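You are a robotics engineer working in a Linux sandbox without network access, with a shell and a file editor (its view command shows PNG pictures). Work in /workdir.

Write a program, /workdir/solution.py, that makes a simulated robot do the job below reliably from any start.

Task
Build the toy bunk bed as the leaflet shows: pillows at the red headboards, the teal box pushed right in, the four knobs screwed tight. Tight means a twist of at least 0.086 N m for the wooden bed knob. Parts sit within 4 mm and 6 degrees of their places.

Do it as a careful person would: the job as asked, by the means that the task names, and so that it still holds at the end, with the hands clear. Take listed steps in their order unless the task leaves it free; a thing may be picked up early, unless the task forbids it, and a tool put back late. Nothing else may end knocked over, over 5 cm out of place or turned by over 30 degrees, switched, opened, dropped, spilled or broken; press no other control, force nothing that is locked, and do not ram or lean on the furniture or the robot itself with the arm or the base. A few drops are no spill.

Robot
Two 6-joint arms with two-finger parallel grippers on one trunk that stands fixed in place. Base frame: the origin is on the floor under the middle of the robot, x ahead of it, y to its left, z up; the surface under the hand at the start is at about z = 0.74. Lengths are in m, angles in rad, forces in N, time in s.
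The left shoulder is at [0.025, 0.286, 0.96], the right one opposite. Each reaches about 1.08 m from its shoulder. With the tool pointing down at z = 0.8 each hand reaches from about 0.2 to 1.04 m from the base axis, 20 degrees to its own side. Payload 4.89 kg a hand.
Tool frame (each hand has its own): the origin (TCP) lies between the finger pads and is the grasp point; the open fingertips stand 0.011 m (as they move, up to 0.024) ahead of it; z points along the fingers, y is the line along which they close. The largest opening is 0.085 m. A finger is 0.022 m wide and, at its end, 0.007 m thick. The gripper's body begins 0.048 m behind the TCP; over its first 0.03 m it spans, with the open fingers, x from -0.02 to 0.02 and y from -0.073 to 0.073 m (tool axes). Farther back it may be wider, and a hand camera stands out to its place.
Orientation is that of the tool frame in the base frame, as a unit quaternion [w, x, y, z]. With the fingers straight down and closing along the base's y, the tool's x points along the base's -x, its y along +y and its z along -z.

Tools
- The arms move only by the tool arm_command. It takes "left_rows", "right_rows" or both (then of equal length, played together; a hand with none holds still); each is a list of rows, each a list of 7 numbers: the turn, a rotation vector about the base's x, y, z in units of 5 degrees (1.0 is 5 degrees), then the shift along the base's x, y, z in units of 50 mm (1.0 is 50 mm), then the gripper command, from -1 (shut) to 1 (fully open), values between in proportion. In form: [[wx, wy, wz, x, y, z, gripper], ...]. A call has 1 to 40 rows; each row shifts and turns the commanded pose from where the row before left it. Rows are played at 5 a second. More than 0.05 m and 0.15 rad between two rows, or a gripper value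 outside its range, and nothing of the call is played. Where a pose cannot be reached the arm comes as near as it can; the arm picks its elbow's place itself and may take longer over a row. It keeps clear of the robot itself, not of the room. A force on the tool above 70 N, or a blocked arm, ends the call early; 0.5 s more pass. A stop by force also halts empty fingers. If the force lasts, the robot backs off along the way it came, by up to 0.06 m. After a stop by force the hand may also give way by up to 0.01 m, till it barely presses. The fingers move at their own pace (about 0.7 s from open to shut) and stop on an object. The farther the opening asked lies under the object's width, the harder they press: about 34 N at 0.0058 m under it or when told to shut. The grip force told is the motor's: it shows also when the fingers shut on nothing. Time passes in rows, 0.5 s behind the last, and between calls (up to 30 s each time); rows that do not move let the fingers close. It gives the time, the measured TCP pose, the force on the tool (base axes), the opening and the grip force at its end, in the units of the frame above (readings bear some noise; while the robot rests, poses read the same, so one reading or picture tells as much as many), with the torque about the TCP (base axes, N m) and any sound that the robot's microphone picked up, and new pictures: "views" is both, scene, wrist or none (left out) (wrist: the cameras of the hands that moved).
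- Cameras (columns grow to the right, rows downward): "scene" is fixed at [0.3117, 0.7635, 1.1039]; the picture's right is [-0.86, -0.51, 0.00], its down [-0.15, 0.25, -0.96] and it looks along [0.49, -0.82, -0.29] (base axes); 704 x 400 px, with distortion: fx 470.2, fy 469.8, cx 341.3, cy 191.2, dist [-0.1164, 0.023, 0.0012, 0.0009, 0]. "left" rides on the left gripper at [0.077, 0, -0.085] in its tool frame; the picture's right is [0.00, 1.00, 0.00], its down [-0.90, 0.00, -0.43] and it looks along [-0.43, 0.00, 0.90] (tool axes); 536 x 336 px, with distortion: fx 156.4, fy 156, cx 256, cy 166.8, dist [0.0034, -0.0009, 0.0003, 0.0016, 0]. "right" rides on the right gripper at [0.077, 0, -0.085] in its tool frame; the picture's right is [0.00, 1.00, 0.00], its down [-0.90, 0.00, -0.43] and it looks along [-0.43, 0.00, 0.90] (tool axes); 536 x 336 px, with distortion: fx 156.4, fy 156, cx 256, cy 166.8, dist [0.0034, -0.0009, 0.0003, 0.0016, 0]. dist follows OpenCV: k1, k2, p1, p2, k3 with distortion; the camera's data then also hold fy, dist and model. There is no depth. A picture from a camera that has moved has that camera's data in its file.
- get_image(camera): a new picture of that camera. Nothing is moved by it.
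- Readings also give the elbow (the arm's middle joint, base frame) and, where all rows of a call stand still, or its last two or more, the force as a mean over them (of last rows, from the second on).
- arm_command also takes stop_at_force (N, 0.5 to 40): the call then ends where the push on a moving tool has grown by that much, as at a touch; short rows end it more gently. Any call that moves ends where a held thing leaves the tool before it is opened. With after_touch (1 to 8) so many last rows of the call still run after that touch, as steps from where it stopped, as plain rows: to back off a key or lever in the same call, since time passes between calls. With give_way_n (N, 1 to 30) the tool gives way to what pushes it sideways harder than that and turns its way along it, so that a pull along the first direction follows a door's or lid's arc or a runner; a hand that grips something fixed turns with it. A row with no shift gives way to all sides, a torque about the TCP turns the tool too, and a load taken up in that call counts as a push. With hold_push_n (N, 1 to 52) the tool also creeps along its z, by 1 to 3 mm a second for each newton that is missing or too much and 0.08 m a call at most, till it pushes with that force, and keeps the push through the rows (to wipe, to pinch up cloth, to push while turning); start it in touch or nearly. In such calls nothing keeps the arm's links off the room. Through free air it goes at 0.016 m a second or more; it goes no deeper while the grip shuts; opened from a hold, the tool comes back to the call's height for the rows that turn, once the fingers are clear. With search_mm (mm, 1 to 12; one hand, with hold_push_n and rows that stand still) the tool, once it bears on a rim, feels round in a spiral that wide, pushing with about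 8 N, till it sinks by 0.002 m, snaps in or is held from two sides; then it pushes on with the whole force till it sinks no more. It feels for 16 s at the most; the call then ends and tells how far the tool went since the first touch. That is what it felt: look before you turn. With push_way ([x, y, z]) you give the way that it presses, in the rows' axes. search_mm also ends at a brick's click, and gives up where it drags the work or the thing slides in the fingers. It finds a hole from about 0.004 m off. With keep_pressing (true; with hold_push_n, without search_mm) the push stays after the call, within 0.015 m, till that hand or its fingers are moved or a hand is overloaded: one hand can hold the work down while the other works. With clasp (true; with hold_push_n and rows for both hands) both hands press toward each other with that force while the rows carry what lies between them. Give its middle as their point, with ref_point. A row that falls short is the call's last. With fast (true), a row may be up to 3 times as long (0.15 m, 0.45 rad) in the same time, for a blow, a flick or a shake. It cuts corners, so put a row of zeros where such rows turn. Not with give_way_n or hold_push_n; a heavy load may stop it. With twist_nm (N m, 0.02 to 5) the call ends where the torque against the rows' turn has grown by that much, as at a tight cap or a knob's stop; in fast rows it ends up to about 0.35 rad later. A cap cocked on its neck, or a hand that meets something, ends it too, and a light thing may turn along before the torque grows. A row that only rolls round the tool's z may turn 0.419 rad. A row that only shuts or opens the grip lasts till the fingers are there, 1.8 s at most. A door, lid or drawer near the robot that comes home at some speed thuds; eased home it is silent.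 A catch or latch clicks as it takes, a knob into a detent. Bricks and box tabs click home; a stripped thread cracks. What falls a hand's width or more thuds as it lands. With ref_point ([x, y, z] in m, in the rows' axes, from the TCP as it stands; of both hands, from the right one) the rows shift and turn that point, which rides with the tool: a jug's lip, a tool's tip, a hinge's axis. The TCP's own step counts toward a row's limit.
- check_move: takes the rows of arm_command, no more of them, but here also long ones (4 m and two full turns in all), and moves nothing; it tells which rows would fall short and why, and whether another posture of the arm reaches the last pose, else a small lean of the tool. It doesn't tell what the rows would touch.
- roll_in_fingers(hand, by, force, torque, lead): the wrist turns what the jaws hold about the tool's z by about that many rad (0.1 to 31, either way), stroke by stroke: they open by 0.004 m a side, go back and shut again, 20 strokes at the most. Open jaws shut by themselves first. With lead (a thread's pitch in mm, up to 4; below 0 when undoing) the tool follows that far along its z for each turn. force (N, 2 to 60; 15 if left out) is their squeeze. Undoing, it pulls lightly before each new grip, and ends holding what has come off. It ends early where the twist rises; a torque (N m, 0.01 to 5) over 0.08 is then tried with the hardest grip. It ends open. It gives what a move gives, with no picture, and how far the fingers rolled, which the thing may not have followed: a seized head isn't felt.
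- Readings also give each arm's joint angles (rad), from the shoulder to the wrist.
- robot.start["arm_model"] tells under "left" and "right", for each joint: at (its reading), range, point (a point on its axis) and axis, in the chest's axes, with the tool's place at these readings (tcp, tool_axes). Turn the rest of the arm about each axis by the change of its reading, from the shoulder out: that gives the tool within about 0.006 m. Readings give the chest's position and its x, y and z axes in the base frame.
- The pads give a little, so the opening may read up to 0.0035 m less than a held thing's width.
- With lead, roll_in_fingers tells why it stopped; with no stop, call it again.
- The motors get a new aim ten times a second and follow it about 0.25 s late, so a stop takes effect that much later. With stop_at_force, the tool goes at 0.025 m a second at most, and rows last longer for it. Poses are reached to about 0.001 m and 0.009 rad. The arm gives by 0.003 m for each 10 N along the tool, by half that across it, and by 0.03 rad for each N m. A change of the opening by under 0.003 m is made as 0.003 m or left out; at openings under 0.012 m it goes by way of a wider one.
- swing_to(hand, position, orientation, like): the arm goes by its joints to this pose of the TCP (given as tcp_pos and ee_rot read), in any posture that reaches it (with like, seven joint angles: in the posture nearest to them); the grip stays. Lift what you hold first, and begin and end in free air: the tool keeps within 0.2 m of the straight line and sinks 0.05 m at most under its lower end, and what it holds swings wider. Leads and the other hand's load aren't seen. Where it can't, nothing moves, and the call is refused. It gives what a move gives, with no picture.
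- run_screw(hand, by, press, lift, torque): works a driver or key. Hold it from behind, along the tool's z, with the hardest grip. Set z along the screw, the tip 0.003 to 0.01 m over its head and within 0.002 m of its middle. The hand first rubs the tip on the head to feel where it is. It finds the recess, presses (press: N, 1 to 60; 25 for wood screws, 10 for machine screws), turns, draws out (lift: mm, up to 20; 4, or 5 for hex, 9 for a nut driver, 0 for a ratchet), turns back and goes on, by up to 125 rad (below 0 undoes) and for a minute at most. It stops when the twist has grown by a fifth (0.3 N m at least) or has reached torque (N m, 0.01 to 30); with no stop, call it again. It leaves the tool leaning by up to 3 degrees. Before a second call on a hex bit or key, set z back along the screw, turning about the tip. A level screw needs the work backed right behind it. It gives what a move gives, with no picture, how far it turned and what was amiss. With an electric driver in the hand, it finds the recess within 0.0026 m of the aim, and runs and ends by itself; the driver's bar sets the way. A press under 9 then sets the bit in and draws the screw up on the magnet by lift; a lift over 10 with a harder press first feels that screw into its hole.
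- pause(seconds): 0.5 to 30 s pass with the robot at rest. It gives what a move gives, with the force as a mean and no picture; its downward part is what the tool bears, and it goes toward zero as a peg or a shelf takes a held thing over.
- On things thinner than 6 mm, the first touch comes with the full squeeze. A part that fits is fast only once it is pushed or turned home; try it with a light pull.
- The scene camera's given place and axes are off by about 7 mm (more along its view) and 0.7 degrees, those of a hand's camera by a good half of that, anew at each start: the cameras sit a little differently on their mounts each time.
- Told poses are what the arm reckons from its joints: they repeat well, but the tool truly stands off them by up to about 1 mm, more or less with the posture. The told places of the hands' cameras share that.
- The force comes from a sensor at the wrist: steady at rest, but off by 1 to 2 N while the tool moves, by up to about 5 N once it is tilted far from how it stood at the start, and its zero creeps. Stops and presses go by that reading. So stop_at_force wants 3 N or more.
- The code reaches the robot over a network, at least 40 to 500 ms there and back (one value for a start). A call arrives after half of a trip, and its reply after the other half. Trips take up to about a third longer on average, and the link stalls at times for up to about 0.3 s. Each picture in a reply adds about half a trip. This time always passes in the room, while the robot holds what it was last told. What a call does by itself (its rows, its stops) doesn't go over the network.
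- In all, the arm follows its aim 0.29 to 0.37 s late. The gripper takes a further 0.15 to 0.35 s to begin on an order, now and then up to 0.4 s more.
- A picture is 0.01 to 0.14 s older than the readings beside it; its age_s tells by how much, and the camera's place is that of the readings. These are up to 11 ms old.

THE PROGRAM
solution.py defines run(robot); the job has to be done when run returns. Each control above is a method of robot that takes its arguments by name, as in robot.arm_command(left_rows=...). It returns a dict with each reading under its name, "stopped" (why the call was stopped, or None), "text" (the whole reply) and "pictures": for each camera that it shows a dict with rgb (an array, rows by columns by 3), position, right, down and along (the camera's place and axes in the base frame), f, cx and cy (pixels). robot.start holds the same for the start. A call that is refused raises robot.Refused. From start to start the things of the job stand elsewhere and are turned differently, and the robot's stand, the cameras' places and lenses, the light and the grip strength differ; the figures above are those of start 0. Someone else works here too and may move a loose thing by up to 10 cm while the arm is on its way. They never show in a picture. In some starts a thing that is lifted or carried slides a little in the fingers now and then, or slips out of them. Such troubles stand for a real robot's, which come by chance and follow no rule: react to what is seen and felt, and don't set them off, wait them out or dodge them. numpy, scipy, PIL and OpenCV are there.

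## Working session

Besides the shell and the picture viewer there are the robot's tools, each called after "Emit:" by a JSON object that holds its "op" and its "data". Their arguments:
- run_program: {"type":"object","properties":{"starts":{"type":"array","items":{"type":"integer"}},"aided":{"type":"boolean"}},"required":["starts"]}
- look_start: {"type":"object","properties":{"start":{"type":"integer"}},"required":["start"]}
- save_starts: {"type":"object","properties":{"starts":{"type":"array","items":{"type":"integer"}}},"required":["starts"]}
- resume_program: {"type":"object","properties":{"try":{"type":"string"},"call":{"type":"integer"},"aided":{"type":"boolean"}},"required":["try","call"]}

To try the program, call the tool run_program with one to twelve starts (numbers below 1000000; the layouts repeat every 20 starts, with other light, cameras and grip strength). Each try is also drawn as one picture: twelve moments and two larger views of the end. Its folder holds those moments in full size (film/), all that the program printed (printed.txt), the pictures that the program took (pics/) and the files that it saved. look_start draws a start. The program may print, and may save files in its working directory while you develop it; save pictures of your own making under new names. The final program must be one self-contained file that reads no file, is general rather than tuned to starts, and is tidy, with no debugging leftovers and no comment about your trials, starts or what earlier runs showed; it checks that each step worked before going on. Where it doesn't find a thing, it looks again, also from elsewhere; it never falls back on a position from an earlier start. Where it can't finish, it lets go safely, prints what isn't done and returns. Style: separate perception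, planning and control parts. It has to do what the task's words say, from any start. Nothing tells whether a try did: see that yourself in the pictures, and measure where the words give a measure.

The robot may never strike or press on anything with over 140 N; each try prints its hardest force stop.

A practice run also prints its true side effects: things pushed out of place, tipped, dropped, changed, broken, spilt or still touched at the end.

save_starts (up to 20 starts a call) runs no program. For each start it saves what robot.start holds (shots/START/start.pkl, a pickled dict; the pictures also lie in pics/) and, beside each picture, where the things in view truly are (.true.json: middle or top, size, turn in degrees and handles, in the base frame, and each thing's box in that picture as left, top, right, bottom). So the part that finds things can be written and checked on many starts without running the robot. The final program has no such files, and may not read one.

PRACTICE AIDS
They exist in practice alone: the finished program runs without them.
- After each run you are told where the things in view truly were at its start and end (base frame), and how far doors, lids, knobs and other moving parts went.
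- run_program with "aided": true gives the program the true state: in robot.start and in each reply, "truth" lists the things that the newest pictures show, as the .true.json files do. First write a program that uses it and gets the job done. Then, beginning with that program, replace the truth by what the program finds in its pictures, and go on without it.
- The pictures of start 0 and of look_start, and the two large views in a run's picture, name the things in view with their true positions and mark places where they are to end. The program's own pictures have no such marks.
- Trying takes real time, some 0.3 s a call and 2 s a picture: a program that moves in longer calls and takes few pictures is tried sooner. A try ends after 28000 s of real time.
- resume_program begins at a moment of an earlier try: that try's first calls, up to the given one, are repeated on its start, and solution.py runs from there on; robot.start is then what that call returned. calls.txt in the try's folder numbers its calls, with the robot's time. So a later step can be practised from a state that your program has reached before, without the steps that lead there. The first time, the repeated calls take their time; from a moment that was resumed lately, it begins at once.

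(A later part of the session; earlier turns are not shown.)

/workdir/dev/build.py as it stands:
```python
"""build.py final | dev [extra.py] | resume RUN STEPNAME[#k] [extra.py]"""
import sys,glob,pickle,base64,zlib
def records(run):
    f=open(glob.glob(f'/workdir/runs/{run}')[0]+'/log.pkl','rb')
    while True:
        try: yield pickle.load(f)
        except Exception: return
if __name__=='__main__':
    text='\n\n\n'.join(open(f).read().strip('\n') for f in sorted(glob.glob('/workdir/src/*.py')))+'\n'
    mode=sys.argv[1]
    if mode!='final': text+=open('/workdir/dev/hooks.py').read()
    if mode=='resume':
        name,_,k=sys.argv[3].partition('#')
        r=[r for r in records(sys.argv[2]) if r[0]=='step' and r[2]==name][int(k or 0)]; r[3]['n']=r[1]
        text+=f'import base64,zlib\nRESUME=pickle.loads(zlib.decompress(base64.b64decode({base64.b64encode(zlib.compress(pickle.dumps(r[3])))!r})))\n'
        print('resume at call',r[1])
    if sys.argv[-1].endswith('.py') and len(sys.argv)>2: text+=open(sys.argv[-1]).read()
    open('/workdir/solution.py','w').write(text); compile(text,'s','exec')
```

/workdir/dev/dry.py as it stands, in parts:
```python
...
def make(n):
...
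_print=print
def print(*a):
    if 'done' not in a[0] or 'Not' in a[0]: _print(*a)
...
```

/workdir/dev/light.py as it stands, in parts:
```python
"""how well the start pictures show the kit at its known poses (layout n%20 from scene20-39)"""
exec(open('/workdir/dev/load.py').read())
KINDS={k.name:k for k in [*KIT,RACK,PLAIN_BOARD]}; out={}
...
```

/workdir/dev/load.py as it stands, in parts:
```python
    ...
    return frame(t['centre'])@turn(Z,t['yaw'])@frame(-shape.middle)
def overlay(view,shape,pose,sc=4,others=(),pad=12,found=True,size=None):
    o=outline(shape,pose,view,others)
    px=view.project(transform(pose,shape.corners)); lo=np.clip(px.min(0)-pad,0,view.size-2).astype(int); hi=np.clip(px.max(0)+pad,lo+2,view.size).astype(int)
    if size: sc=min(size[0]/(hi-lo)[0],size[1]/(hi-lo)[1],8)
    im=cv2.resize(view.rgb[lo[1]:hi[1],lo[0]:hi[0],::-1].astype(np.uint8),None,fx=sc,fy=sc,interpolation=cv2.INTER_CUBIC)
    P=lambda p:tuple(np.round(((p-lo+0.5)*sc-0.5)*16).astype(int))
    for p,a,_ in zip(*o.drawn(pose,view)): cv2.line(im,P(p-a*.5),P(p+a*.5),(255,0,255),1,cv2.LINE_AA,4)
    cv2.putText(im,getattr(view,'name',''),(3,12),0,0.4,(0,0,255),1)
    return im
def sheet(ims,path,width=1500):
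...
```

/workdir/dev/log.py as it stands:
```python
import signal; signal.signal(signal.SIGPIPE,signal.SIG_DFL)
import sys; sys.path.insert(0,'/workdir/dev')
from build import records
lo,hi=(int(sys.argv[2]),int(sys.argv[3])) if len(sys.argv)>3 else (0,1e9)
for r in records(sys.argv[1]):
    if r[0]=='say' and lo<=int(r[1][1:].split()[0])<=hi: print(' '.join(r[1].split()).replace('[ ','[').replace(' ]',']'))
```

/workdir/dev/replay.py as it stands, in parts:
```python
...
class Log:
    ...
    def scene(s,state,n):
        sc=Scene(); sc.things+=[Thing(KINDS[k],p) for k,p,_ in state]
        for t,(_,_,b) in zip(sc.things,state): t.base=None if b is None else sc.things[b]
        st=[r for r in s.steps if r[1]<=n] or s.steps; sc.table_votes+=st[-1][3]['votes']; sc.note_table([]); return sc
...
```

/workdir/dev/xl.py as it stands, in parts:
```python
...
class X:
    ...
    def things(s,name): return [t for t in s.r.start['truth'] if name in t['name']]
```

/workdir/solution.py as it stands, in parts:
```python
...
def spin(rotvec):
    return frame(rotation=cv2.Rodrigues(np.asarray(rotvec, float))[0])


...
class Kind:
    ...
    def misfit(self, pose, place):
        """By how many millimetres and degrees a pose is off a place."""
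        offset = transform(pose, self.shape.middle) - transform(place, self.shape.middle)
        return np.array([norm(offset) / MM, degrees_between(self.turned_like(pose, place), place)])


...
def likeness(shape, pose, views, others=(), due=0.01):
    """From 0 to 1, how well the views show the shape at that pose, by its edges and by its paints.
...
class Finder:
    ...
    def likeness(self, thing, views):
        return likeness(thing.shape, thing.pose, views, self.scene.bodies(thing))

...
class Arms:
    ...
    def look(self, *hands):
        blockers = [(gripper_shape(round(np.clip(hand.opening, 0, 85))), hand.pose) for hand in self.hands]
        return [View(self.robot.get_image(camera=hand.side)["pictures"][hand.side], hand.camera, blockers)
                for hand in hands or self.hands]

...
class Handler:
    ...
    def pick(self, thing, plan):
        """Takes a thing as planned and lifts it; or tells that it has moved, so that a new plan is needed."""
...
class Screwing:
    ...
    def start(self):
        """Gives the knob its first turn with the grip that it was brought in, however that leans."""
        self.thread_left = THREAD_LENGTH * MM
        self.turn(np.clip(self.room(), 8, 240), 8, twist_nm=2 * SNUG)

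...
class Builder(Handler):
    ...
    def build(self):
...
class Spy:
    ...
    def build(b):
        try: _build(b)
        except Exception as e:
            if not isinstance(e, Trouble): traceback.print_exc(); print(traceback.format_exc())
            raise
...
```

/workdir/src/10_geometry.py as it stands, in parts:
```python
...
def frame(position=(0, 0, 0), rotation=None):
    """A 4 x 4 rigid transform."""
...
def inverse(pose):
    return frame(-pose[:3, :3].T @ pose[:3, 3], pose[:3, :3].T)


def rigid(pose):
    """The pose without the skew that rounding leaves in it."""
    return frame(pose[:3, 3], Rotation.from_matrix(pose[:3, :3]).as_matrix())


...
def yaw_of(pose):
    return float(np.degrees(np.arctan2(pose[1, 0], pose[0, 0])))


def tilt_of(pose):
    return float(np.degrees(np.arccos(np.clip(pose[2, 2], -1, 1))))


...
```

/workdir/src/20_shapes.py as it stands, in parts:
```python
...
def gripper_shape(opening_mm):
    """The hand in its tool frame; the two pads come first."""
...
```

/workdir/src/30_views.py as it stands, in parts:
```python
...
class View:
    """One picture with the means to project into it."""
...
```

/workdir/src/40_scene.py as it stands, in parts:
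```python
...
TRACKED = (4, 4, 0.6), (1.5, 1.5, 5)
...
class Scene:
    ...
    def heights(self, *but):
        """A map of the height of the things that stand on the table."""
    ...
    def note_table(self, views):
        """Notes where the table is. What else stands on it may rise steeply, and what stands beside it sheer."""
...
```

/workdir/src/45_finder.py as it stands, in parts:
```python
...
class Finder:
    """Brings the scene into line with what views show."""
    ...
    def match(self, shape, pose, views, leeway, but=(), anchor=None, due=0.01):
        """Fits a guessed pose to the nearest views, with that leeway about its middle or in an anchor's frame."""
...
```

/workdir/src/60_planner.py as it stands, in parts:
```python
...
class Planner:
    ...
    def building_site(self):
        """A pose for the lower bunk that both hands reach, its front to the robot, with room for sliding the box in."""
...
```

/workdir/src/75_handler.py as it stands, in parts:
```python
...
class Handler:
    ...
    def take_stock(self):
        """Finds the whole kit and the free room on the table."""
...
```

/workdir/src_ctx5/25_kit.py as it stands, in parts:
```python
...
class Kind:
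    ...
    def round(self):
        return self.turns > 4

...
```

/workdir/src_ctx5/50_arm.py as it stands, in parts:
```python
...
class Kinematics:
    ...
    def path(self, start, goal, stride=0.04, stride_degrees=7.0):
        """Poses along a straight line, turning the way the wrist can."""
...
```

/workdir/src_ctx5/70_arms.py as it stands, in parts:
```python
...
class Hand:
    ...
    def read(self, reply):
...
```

```bash
cd /workdir && cat runs/034_start309/pics/010_left.json | tr -d ' \n' | cut -c1-600; echo; cat > dev/fromrun.py <<'E'
"""rebuild the stock-taking of any run from its pictures"""
exec(open('/workdir/dev/dry.py').read().split("if __name__")[0])
import json
from PIL import Image
def pictures(run):
    fs=sorted((f for f in glob.glob(f'/workdir/runs/{run}/pics/*.png') if 'scene' not in f),key=lambda f:int(os.path.basename(f).split('_')[0]))
    for f in fs:
        j=json.load(open(f[:-3]+'json')); yield os.path.basename(f)[:-4],{**j,'file':f}
def campose(p): return rigid(frame(p['position'],np.column_stack([p[k] for k in('right','down','along')])))
MOUNT=rigid(frame((0.077,0,-0.085),np.column_stack([(0,1,0),(-0.9,0,-0.43),(-0.43,0,0.9)])))
def stock(run):
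    b=make(20); b.scene.things.clear(); b.scene.table_votes[:]=0; b.scene.table[:]=1
    P=list(pictures(run))[2:14]; views=[]; f=Finder(b.scene)
    for l,r in zip(P[::2],P[1::2]):
        bl=[(gripper_shape(85),campose(p)@inverse(MOUNT)) for _,p in (l,r)]
        views+=[View({**p,'rgb':np.array(Image.open(p['file']).convert('RGB'))},h.camera,bl) for (_,p),h in zip((l,r),b.arms.hands)]
    miss=f.take_stock(views[4:]); b.scene.note_table(views); b.views=views; b.realfinder=f
    return b,miss
def mapimg(sc):
    H=sc.heights(); im=np.zeros((*H.shape,3),np.uint8); im[...,1]=sc.table*110
    im[...,2]=np.clip((sc.surroundings-0.74)*1270,0,255); im[...,0]=np.clip((H-0.74)*1500+80*(H>0.741),0,255)
    return cv2.resize(im.transpose(1,0,2)[::-1,::-1],None,fx=2,fy=2,interpolation=0)
E
cat > /tmp/a.py <<'E'
exec(open('/workdir/dev/fromrun.py').read())
ims=[]
for run in ('034_start309','035_start309'):
    b,miss=stock(run); _print(run,miss,b.planner.building_site()[:2,3]*1000)
    for t in b.scene.things: _print('  ',t.kind.name,t.middle*1000,round(yaw_of(t.pose)),round(tilt_of(t.pose)))
    ims.append(mapimg(b.scene))
    pickle.dump(([(t.kind.name,t.pose) for t in b.scene.things],b.scene.table_votes,b.scene.unknown),open(f'/workdir/dev/scene{run}.pkl','wb'))
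cv2.imwrite('/workdir/v/m309.png',np.hstack(ims))
E
OMP_NUM_THREADS=1 python3 /tmp/a.py; OMP_NUM_THREADS=1 timeout 300 python3 dev/dry.py 034_start309 2>&1 | tail -22 | cut -c1-200
```

```text
{"position":[0.4194,0.2831,1.0818],"right":[0.0023,1.0,-0.0022],"down":[0.7613,-0.0004,0.6485],"along":[0.6485,-0.0031,-0.7612],"f":156.4,"cx":256.0,"cy":166.8,"fy":156.0,"dist":[0.0034,-0.0009,0.0003,0.0016,0],"model":"radial","age_s":0.038}

034_start309 [] [410.  90.]
   drilled board [ 641. -133.  751.] 84 0
   plain board [644. 353. 744.] 92 0
   lower bunk [612.  94. 779.] -173 0
   upper bunk [733. 357. 766.] -88 0
   ladder [ 693. -222.  830.] 85 0
   blue mattress [515. 304. 760.] 63 0
   yellow mattress [630. 354. 760.] -88 0
   post [773. -48. 810.] 85 0
   post [768. -96. 810.] 85 0
   post [ 763. -144.  810.] 84 0
   post [ 758. -192.  810.] 84 0
   long rail [695. -93. 775.] 84 0
   teal box [ 600. -200.  772.] -96 0
   short rail [643. -63. 775.] 84 0
   knob [528. -31. 782.] 19 0
   knob [522. -91. 782.] 0 0
   knob [ 516. -151.  782.] -1 0
   knob [ 511. -211.  782.] -1 0
035_start309 [] [410.  90.]
   drilled board [ 641. -133.  752.] 84 0
   plain board [644. 354. 744.] 92 0
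   lower bunk [612.  94. 779.] -173 0
   upper bunk [732. 357. 766.] -88 0
   ladder [ 693. -222.  830.] 85 0
   blue mattress [515. 304. 760.] 63 0
   yellow mattress [631. 354. 760.] -88 0
   post [773. -48. 810.] 84 0
   post [768. -96. 810.] 84 0
   post [ 758. -191.  811.] 84 0
   post [ 763. -144.  810.] 84 0
   long rail [695. -93. 775.] 84 0
   teal box [ 600. -200.  772.] -95 0
   short rail [643. -63. 775.] 84 0
   knob [528. -31. 782.] 19 0
   knob [522. -91. 782.] 0 0
   knob [ 516. -151.  782.] -1 0
   knob [ 511. -211.  782.] 0 0
034_start309 lower bunk  l[0,0,-67]>[0,0,17] t[-86,0,74] +14   
034_start309 teal box  r[-14,-4,-16]>[-8,-13,-58] t[0,-24,26] +14   
034_start309 blue mattress  l[0,0,61]>[0,0,-63] t[0,0,28] +14   
034_start309 back head post  r[0,0,67]>[0,0,44] t[0,0,106] +14   
034_start309 back foot post  r[0,0,70]>[0,0,-34] t[0,0,106] +14   
034_start309 front head post  r[0,0,73]>[0,0,39] t[0,0,106] +14   
034_start309 front foot post  r[0,0,-14]>[0,0,-39] t[0,0,106] +14   
034_start309 upper bunk  l[0,0,-12]>[0,0,17] t[-86,0,44] +14   
034_start309 back head knob  r[0,0,22]>[0,0,-16] t[0,0,44] +14   
034_start309 back foot knob  r[0,0,8]>[0,0,-4] t[0,0,44] +14   
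034_start309 front head knob  r[0,0,13]>[0,0,-21] t[0,0,44] +14   
034_start309 front foot knob  r[0,0,20]>[0,0,-9] t[0,0,44] +14   
034_start309 yellow mattress  l[0,0,-95]>[0,0,-63] t[0,0,28] +14   
034_start309 long rail  r[0,0,-112]>[0,0,49] t[0,0,57] +14   
034_start309 short rail  r[0,0,64]>[0,0,42] t[0,0,57] +14   
034_start309 ladder  r[0,0,79]>[0,0,47] t[0,0,172] +14   
034_start309 site [410.  90.] rows 2854
```

View /workdir/v/m309.png

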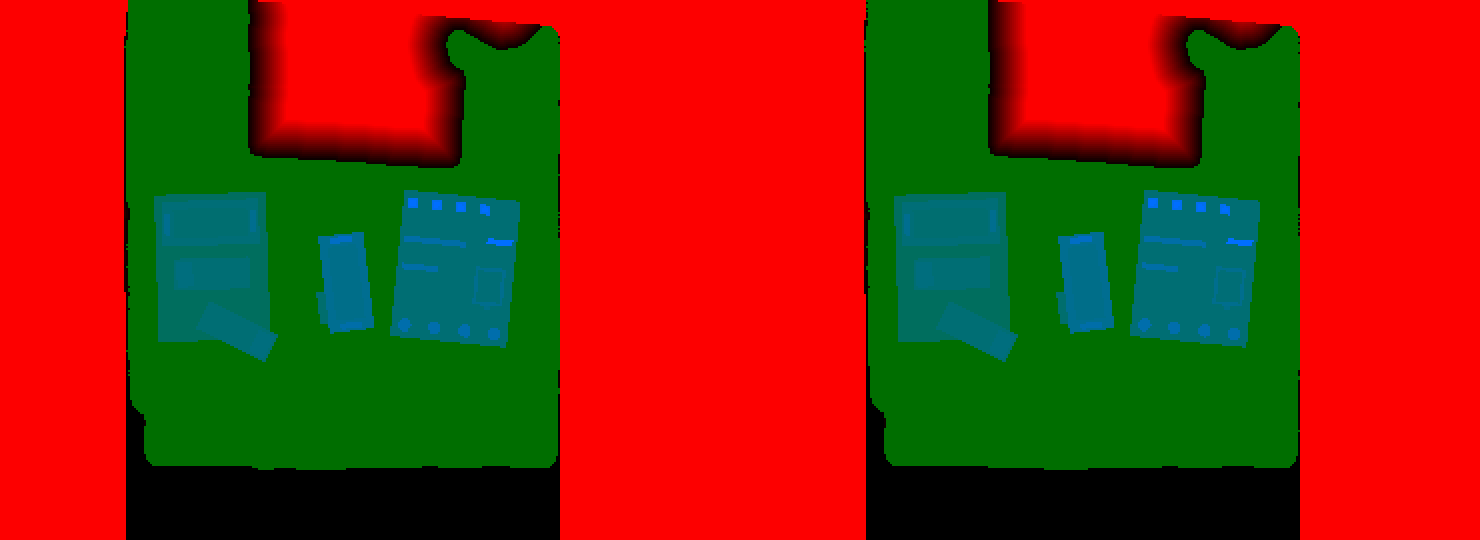

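```bash
cd /workdir && python3 dev/log.py 035_start309 > runs/035_start309/log.txt; grep -v " > " runs/035_start309/log.txt | sed -n 1,75p | cut -c1-170; awk 'NR>1{d=$2-p; if(d>12) print $0, "(+"d")"} {p=$2}' runs/034_start309/calls.txt
```

```text
[19 26s] STEP lower bunk
[19 26s] PICK lower bunk left at [-16.1 0. -0. -67.] to [-16.6 -0. 0. 16.6] tool [-86. -0. 74.5] open 22
[24 61s] locate lower bunk True like 0.72 moved [1.1 0.2] tilt 0.2 err [0.8 0.9 0.5] yaw -0.1 truetilt 0 0.1s
[26 65s] locate lower bunk True like 0.65 moved [0.9 0.2] tilt 0.3 err [1.4 0.8 1.2] yaw -0.2 truetilt 0 0.1s
[33 78s] follow_load lower bunk True like 0.71 moved [1.2 0.5] tilt 0.6 err [0.5 0.4 1.8] yaw 0.2 truetilt 1 0.1s
[39 88s] locate lower bunk True like 0.68 moved [1.1 0.4] tilt 0.2 err [1. 0.2 0.6] yaw -0.3 truetilt 0 0.1s
[39 88s] STEP teal box
[39 88s] PICK teal box right at [11.3 -14.4 -4.3 -16.2] to [59.2 -7.6 -13. -58.6] tool [0. -23.6 26.2] open 70
[43 101s] locate teal box True like 0.56 moved [1.1 0.7] tilt 0.5 err [1. -1.3 0.1] yaw 0.0 truetilt 0 0.0s
[45 106s] locate teal box True like 0.39 moved [58.9 179.8] tilt 180.0 err [1.4 -0.5 -0.3] yaw -179.8 truetilt 0 1.1s
[46 111s] PICK teal box right at [20. -27.8 -11.7 -21.] to [17.9 -28. 55.5 -122.9] tool [-0. -27. -6.1] open 70
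[49 142s] locate teal box True like 0.38 moved [2. 2.3] tilt 177.7 err [1. -1.5 1.4] yaw -179.9 truetilt 0 0.0s
[51 146s] locate teal box True like 0.60 moved [1.9 179.8] tilt 0.0 err [1.8 -1.5 -0.3] yaw -0.1 truetilt 0 0.3s
[52 151s] PICK teal box right at [17.3 -14. -5.4 159.3] to [59.2 -7.6 -13. 121.4] tool [0. -23.6 26.2] open 70
[55 164s] locate teal box True like 0.67 moved [1.8 0.5] tilt 0.5 err [0. -1.5 0.1] yaw 0.1 truetilt 0 0.0s
[57 169s] locate teal box True like 0.73 moved [0.7 0.7] tilt 0.9 err [0.7 -1.5 0.4] yaw -0.1 truetilt 0 0.0s
[65 183s] locate lower bunk True like 0.74 moved [0.8 0.2] tilt 0.3 err [1. -0.6 1.] yaw -0.5 truetilt 0 0.1s
[65 183s] follow_load teal box True like 0.58 moved [0.4 3.] tilt 3.1 err [0.1 -0.4 1.] yaw -0.2 truetilt 1 0.1s
[68 186s] locate lower bunk True like 0.69 moved [0.2 0.] tilt 0.3 err [1. -0.5 1.2] yaw -0.5 truetilt 0 0.1s
[68 186s] follow_load teal box True like 0.60 moved [0.8 0.5] tilt 0.7 err [-0.4 -0.3 0.5] yaw -0.3 truetilt 2 0.1s
[71 189s] locate lower bunk True like 0.66 moved [0.2 0.] tilt 0.4 err [0.9 -0.4 1.3] yaw -0.5 truetilt 0 0.1s
[71 189s] follow_load teal box True like 0.61 moved [0.4 0.2] tilt 0.2 err [0.1 -0.5 0.] yaw -0.6 truetilt 3 0.1s
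[76 197s] locate lower bunk True like 0.40 moved [33.2 1.] tilt 0.0 err [3. -0.3 0.2] yaw 1.6 truetilt 0 2.4s
[76 197s] follow_load teal box True like 0.58 moved [0.8 2.2] tilt 2.4 err [-0.5 -0.6 -1.1] yaw -0.7 truetilt 3 0.1s
[82 210s] locate lower bunk True like 0.73 moved [2.5 1.4] tilt 0.2 err [0.7 -0.7 1.] yaw 0.2 truetilt 0 0.7s
[82 210s] follow_load teal box True like 0.53 moved [2.3 1.9] tilt 2.0 err [0.2 -0.9 1.6] yaw -0.2 truetilt 1 0.1s
[85 214s] locate lower bunk True like 0.71 moved [0.3 0.1] tilt 0.3 err [0.7 -0.8 1.4] yaw 0.2 truetilt 0 0.1s
[85 214s] follow_load teal box True like 0.54 moved [0.6 0.3] tilt 0.1 err [0.5 -0.5 0.8] yaw 0.3 truetilt 3 0.1s
[88 217s] locate lower bunk True like 0.67 moved [0.3 0.] tilt 0.3 err [0.6 -0.6 1.4] yaw 0.2 truetilt 0 0.1s
[88 217s] follow_load teal box True like 0.58 moved [0.8 0.3] tilt 0.5 err [0.3 -0.6 0.5] yaw 0.0 truetilt 3 0.1s
[93 225s] locate lower bunk True like 0.44 moved [34.3 2.1] tilt 0.2 err [3.8 -0.8 1.2] yaw 0.1 truetilt 0 2.7s
[93 225s] follow_load teal box True like 0.62 moved [1.9 3.] tilt 3.2 err [1.2 -0.4 -1.5] yaw -0.2 truetilt 3 1.8s
[99 240s] locate lower bunk True like 0.75 moved [2.6 0.1] tilt 0.3 err [1.1 -0.6 1.3] yaw -0.0 truetilt 0 0.1s
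[99 240s] follow_load teal box True like 0.63 moved [0.4 1.6] tilt 1.5 err [1.2 -1.1 -1.] yaw 0.5 truetilt 1 0.1s
[102 243s] locate lower bunk True like 0.73 moved [0.2 0.] tilt 0.3 err [1.2 -0.4 1.4] yaw -0.0 truetilt 0 0.1s
[102 243s] follow_load teal box True like 0.64 moved [0.9 0.] tilt 0.4 err [0.8 -0.7 -1.4] yaw -0.1 truetilt 1 0.1s
[105 246s] locate lower bunk True like 0.73 moved [0.3 0.] tilt 0.3 err [0.9 -0.4 1.3] yaw -0.1 truetilt 0 0.1s
[105 246s] follow_load teal box True like 0.65 moved [0.4 0.1] tilt 0.5 err [0.4 -0.7 -1.9] yaw -0.1 truetilt 1 0.1s
[110 254s] locate lower bunk True like 0.79 moved [0.5 0.2] tilt 0.3 err [0.4 -0.5 1.4] yaw -0.2 truetilt 0 0.1s
[110 254s] follow_load teal box True like 0.55 moved [0.6 0.1] tilt 0.4 err [0.5 -0.5 -1.4] yaw -0.1 truetilt 1 0.1s
[117 272s] locate lower bunk True like 0.65 moved [0.6 0.3] tilt 0.3 err [-0.1 -0.3 1.2] yaw -0.5 truetilt 0 0.1s
[117 272s] follow_drawer teal box True like 0.56 moved [1.3 0.2] tilt 0.3 err [0.2 -0.6 0.2] yaw 0.0 truetilt 0 0.5s
[124 286s] locate lower bunk True like 0.70 moved [1.7 0.7] tilt 0.3 err [0. -0.3 1.1] yaw -0.1 truetilt 0 0.1s
[124 286s] follow_drawer teal box True like 0.36 moved [2.6 0.2] tilt 0.3 err [-0.1 -1.2 0.1] yaw 0.8 truetilt 0 0.6s
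[124 286s] STEP blue mattress
[124 286s] PICK blue mattress left at [2.3 0. -0. 61.1] to [-24.4 -0.1 -0.3 -71.6] tool [0. 0. 28.3] open 73
[129 303s] locate blue mattress True like 0.79 moved [0.6 0.2] tilt 0.2 err [-0.4 0.9 0.7] yaw 0.3 truetilt 0 0.0s
[131 308s] locate blue mattress True like 0.73 moved [1.4 0.2] tilt 0.3 err [-0.7 0.3 1.9] yaw 0.5 truetilt 0 0.0s
[137 320s] locate lower bunk True like 0.67 moved [1.9 0.2] tilt 0.3 err [1.2 1.1 1.1] yaw 0.2 truetilt 0 0.1s
[137 320s] follow_load blue mattress True like 0.64 moved [1. 0.2] tilt 0.7 err [0.9 0.9 1.] yaw -0.0 truetilt 1 0.1s
[140 324s] locate lower bunk True like 0.66 moved [0.4 0.1] tilt 0.2 err [1.1 0.9 1.4] yaw 0.1 truetilt 0 0.1s
[140 324s] follow_load blue mattress True like 0.74 moved [1.1 0.3] tilt 0.3 err [1.2 -0.4 0.4] yaw 0.1 truetilt 1 0.1s
[146 333s] locate lower bunk True like 0.68 moved [1. 0.1] tilt 0.2 err [1.4 0.8 1.7] yaw 0.0 truetilt 0 0.1s
[146 333s] follow_load blue mattress True like 0.72 moved [0.3 0.2] tilt 0.4 err [1.2 -0.5 0.5] yaw 0.1 truetilt 0 0.1s
[150 339s] locate lower bunk True like 0.70 moved [0.1 0.] tilt 0.2 err [1.4 0.8 1.7] yaw 0.1 truetilt 0 0.1s
[150 339s] align blue mattress None like 0.71 moved [0.7 0.1] tilt 0.4 err [1.8 -0.1 1.7] yaw 0.2 truetilt 0 0.1s
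[150 339s] STEP back head post
[150 339s] PICK post right at [18. -0. -0. 66.4] to [41.8 0.1 -0.1 42.3] tool [0. 0. 106.5] open 30
[155 356s] locate post True like 0.55 moved [0.8 0.4] tilt 0.2 err [1.4 -0.9 1.] yaw 0.1 truetilt 0 0.7s
[157 361s] locate post True like 0.54 moved [0.4 0.2] tilt 0.3 err [1.4 -0.5 1.] yaw 0.2 truetilt 0 0.8s
[163 372s] locate lower bunk True like 0.70 moved [1.4 0.1] tilt 0.2 err [0.5 -0.3 1.3] yaw 0.2 truetilt 0 0.1s
[163 372s] follow_load post True like 0.59 moved [0.2 0.3] tilt 0.4 err [0.2 -0.9 1.5] yaw -0.2 truetilt 0 0.1s
[166 375s] locate lower bunk True like 0.69 moved [0.5 0.1] tilt 0.2 err [0.6 -0.3 1.] yaw 0.1 truetilt 0 0.1s
[166 375s] follow_load post True like 0.64 moved [0.3 0.1] tilt 0.4 err [0.5 -1.3 0.9] yaw 0.3 truetilt 0 0.1s
[170 380s] locate lower bunk True like 0.70 moved [0.6 0.] tilt 0.2 err [0.6 -0.3 0.7] yaw 0.1 truetilt 0 0.1s
[170 380s] follow_load post True like 0.59 moved [0.7 0.2] tilt 0.6 err [0.1 -1. 0.6] yaw -0.2 truetilt 0 0.1s
[174 386s] locate lower bunk True like 0.71 moved [0.4 0.1] tilt 0.2 err [0.6 -0.5 0.6] yaw 0.1 truetilt 0 0.1s
[174 386s] align post None like 0.69 moved [0.4 0.6] tilt 0.1 err [1.1 -0.4 0.4] yaw -0.3 truetilt 0 0.1s
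[174 386s] STEP back foot post
[174 386s] PICK post right at [14.7 -0. -0. 69.7] to [30.7 0.1 -0.2 -36.7] tool [-0. 0. 106.5] open 30
[179 405s] locate post True like 0.44 moved [1. 0.7] tilt 0.0 err [0.2 -0.7 1.] yaw 1.1 truetilt 0 0.8s
[181 410s] locate post True like 0.55 moved [1. 0.6] tilt 0.5 err [0.4 0.3 1.1] yaw 0.8 truetilt 0 0.7s
[187 423s] locate lower bunk True like 0.69 moved [0.6 0.1] tilt 0.2 err [0.2 -0.3 0.7] yaw 0.0 truetilt 0 0.1s
[187 423s] follow_load post True like 0.66 moved [0.6 0.5] tilt 0.5 err [1. -0.2 1.9] yaw -0.1 truetilt 1 0.1s
[190 426s] locate lower bunk True like 0.68 moved [0.6 0.1] tilt 0.2 err [0.6 -0.1 0.8] yaw 0.0 truetilt 0 0.2s
20 56.0 s arm_command (+28.1)
151 351.3 s arm_command (+27.6)
156 396.3 s arm_command (+34.3)
194 490.2 s arm_command (+24.2)
199 532.8 s arm_command (+31.9)
215 582.1 s arm_command (+24.5)
220 624.8 s arm_command (+31.8)
236 675.4 s arm_command (+25.4)
241 718.0 s arm_command (+31.9)
257 768.3 s arm_command (+25.1)
262 810.9 s arm_command (+31.9)
278 861.3 s arm_command (+25.5)
283 903.9 s arm_command (+31.9)
299 953.0 s arm_command (+24)
304 995.5 s arm_command (+31.9)
```

```bash
cd /workdir && cat > dev/ghost.py <<'E'
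"""replay a final run offline from its pictures: ghost.py RUN [lastcall]"""
import sys,os,glob,json,pickle,time
from PIL import Image
RUN=sys.argv[1]; D=f'/workdir/runs/{RUN}'; LAST=int(sys.argv[2]) if len(sys.argv)>2 else 10**9
exec(compile(open(D+'/solution.py').read(),'sol','exec'))
np.set_printoptions(precision=1,suppress=True,linewidth=170)
calls=[l.split()[3] for l in open(D+'/calls.txt')]
files=sorted((f for f in glob.glob(D+'/pics/*.png') if not os.path.basename(f).startswith('000')),key=lambda f:int(os.path.basename(f).split('_')[0]))
picat=dict(zip([i+1 for i,c in enumerate(calls) if c=='get_image'],files))
def campose(p): return rigid(frame(p['position'],np.column_stack([p[k] for k in('right','down','along')])))
def qpose(st,h):
    q=st[h+'_ee_rot']; return frame(st[h+'_tcp_pos'],Rotation.from_quat([*q[1:],q[0]]).as_matrix())
class Done(BaseException): pass
class Ghost:
    class Refused(Exception): pass
    def __init__(s):
        s.start=pickle.load(open('/workdir/shots/0/start.pkl','rb')); s.st=dict(s.start); s.left=sorted(picat); s.n=0; s.width=0
        s.mount=inverse(qpose(s.start,'left'))@campose(s.start['pictures']['left'])
    def setpose(s,h,P):
        x,y,z,w=Rotation.from_matrix(P[:3,:3]).as_quat(); s.st[h+'_ee_rot']=[w,x,y,z]; s.st[h+'_tcp_pos']=P[:3,3]
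    def sync(s):
        k=s.left[0]
        while k in picat:
            f=picat[k]; h='left' if 'left' in f else 'right'; s.setpose(h,campose(json.load(open(f[:-3]+'json')))@inverse(s.mount)); k+=1
        for hd in s.b.arms.hands: hd.read(s.st)
    def get_image(s,camera):
        s.n=s.left.pop(0); f=picat[s.n]
        if camera not in f or s.n>LAST: print('diverged/ended at',s.n,camera,f); raise Done
        return {'pictures':{camera:{**json.load(open(f[:-3]+'json')),'rgb':np.array(Image.open(f).convert('RGB'))}}}
    def arm_command(s,**k):
        for h in ('left','right'):
            P=qpose(s.st,h)
            for r in k.get(h+'_rows',[]):
                P=frame(P[:3,3]+np.array(r[3:6])*0.05,(spin(np.radians(np.array(r[:3])*5))@P)[:3,:3]); o=(r[6]+1)*0.0425
                s.st[h+'_opening']=o if o>0 else s.width/1000; s.st[h+'_grasp_force']=30*(o==0)
            s.setpose(h,P)
        s.st['stopped']=None; return s.st
g=Ghost(); b=g.b=Builder(g); look,pick,loc,push=b.arms.look,b.pick,b.finder.locate,b.push_box_home
b.arms.look=lambda *a:(g.sync(),look(*a))[1]
def _pick(t,plan): g.width=plan.grasp.width; return pick(t,plan)
def _push(*a): g.width=0; return push(*a)
def _loc(t,views,**k):
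    p=t.pose; r=loc(t,views,**k); m=t.kind.misfit(t.pose,p)
    if m[0]>2.5 or m[1]>3 or not r: print(g.n,'locate',t.kind.name,r,m,t.middle*1000,f'tilt {tilt_of(t.pose):.1f} like {b.finder.likeness(t,views[:4]):.2f}')
    return r
b.pick,b.finder.locate,b.push_box_home=_pick,_loc,_push
def dump():
    for t in b.scene.things: print('  ',t.kind.name,t.middle*1000,round(yaw_of(t.pose)),round(tilt_of(t.pose),1),'fitted'*bool(t.base))
try: b.build()
except Done: dump()
E
OMP_NUM_THREADS=1 timeout 550 python3 dev/ghost.py 034_start309 150
```

```text
lower bunk: done
teal box: done
blue mattress: done
back head post: done
133 locate post True [120.   90.2] [853.6 -39.5 747.9] tilt 90.0 like 0.47
back foot post: no hand can get at the post as it lies; looking again
diverged/ended at 153 right /workdir/runs/034_start309/pics/185_right.png
   drilled board [ 640.7 -133.   751.5] 84 0.1 
   plain board [644.  353.4 744.4] 92 0.2 
   lower bunk [402.3  88.8 779.8] -90 0.2 
   upper bunk [732.5 357.2 765.6] -88 0.1 
   ladder [ 692.7 -222.1  829.9] 85 0.0 
   blue mattress [410.8  88.8 790.3] -90 0.2 fitted
   yellow mattress [630.5 353.5 760.1] -88 0.0 
   post [445.2 174.8 831.5] 90 0.2 fitted
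   post [852.8 -42.  747.9] -7 89.9 
   post [ 763.1 -143.6  810.5] 84 0.0 
   post [ 758.3 -191.5  810.5] 83 0.0 
   long rail [695.1 -93.2 775.4] 84 0.0 
   teal box [400.4 128.  749.9] -90 0.2 fitted
   short rail [643.1 -62.7 775.4] 84 0.0 
   knob [528.2 -31.2 782.4] 19 0.0 
   knob [522.3 -91.  782.4] 0 0.0 
   knob [ 516.3 -150.9  782.4] -1 0.0 
   knob [ 510.5 -210.7  782.4] 0 0.0 
```

```bash
cd /workdir && cat > /tmp/b.py <<'E'
import sys; sys.argv=['g','034_start309','133']
src=open('/workdir/dev/ghost.py').read().replace('try: b.build()','''
keep=[]
def _loc2(t,views,**k):
    keep[:]=[t,t.pose,views]; return _loc(t,views,**k)
b.finder.locate=_loc2
try: b.build()''').replace('except Done: dump()','except Done: pass')
exec(src)
L=open('/workdir/dev/load.py').read(); exec(L[L.index('def overlay'):])
t,p0,views=keep
m=b.finder.match(t.shape,p0,views,TRACKED,[t]); print(m.likeness,t.kind.misfit(m.pose,p0))
sheet([views[0].rgb[...,::-1].astype(np.uint8),overlay(views[0],t.shape,t.pose,size=(450,336)),overlay(views[0],t.shape,m.pose,size=(450,336))],'/workdir/v/g.png')
E
OMP_NUM_THREADS=1 timeout 550 python3 /tmp/b.py | tail -3
```

```text
back foot post: no hand can get at the post as it lies; looking again
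diverged/ended at 140 left /workdir/runs/034_start309/pics/170_left.png
0.3839207629407908 [0.6 1. ]
```

View /workdir/v/g.png

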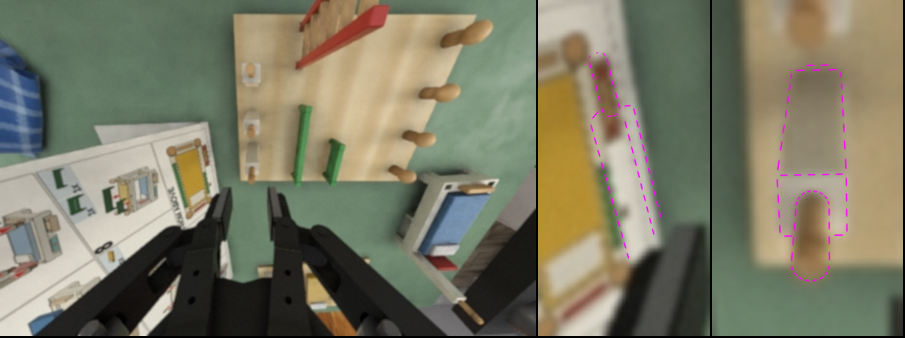

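```bash
cd /workdir && awk 'NR>1{d=$2-p; if(d>10) print $0, "(+"d")"} {p=$2}' runs/034_start305/calls.txt | head -14; cat > /tmp/c.py <<'E'
import sys,glob,os,cv2,numpy as np
D='/workdir/runs/'+sys.argv[1]
calls=[l.split()[3] for l in open(D+'/calls.txt')]
files=sorted((f for f in glob.glob(D+'/pics/*.png') if not os.path.basename(f).startswith('000')),key=lambda f:int(os.path.basename(f).split('_')[0]))
picat=dict(zip([i+1 for i,c in enumerate(calls) if c=='get_image'],files))
if len(sys.argv)==2: print(' '.join(f"{k}{os.path.basename(v).split('_')[1][0]}" for k,v in picat.items() if k<260)); sys.exit()
ims=[]
for k in map(int,sys.argv[2:]):
    m=cv2.imread(picat[k])[:,80:456]; cv2.putText(m:=m.copy(),str(k),(4,16),0,0.6,(0,0,255),2); ims.append(m)
while len(ims)%4: ims.append(ims[0]*0)
cv2.imwrite('/workdir/v/s.png',np.vstack([np.hstack(ims[i:i+4]) for i in range(0,len(ims),4)]))
E
cp /tmp/c.py dev/pics.py; python3 dev/pics.py 034_start305; OMP_NUM_THREADS=1 timeout 550 python3 dev/ghost.py 034_start305 150 | head -20
```

```text
20 59.7 s arm_command (+29.2)
121 298.4 s arm_command (+35)
146 383.9 s arm_command (+34.9)
171 466.8 s arm_command (+34.7)
598 1486.5 s arm_command (+34.9)
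716 1762.3 s arm_command (+18.1)
1l 2r 4l 5r 9l 10r 12l 13r 15l 16r 18l 19r 24l 26l 32l 33r 38l 39r 43r 45r 52r 53l 55r 56l 58r 59l 63r 64l 70r 71l 77r 78l 83l 85l 90l 91r 93l 94r 99l 100r 103l 104r 110l 111r 113l 114r 116l 117r 119l 120r 124l 126l 135l 136r 138l 139r 141l 142r 144l 145r 149l 151l 160l 161r 163l 164r 166l 167r 169l 170r 174l 176l 181l 182r 184l 185r 190l 191r 194l 195r 200r 202r 207r 208l 210r 211l 216r 217l 220r 221l 226r 228r 233r 234l 236r 237l 240r 241l 244r 245l 249r 251r 256r 257l 259r
lower bunk: done
teal box: done
blue mattress: it doesn't sit in its place (3.1 mm, 3.0 degrees); looking again
120 locate blue mattress True [2.6 0.3] [641.7 131.7 797. ] tilt 3.2 like 0.47
126 locate blue mattress True [2.5 3.7] [640.7 130.7 795.1] tilt 0.0 like 0.19
136 locate lower bunk True [3.6 0.1] [636.8 129.2 780.8] tilt 0.2 like 0.52
blue mattress: the blue mattress doesn't show in the fingers; looking again
diverged/ended at 151 right /workdir/runs/034_start305/pics/180_left.png
   drilled board [ 587.3 -127.3  752. ] 76 0.2 
   plain board [595.1 372.3 745.1] 90 0.2 
   lower bunk [636.9 129.5 780.8] -91 0.2 
   upper bunk [683.2 372.9 768.5] -90 2.2 
   ladder [ 625.6 -222.7  830.1] 76 0.1 
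   blue mattress [380.  140.  739.7] 0 15.2 
   yellow mattress [582.7 372.5 762.1] -90 0.7 
   post [ 706.8 -155.6  811.6] 75 0.2 
   post [730.3 -61.9 811.6] 76 0.4 
   post [ 718.6 -108.6  811.6] 76 0.2 
   post [ 695.2 -202.2  811.6] 75 0.3 
   long rail [647.4 -96.  776.7] 76 0.3 
```

```bash
cd /workdir && python3 dev/pics.py 034_start305 93 94 99 100 103 104 126 135 151 176 194 195
```

```text
(no output)
```

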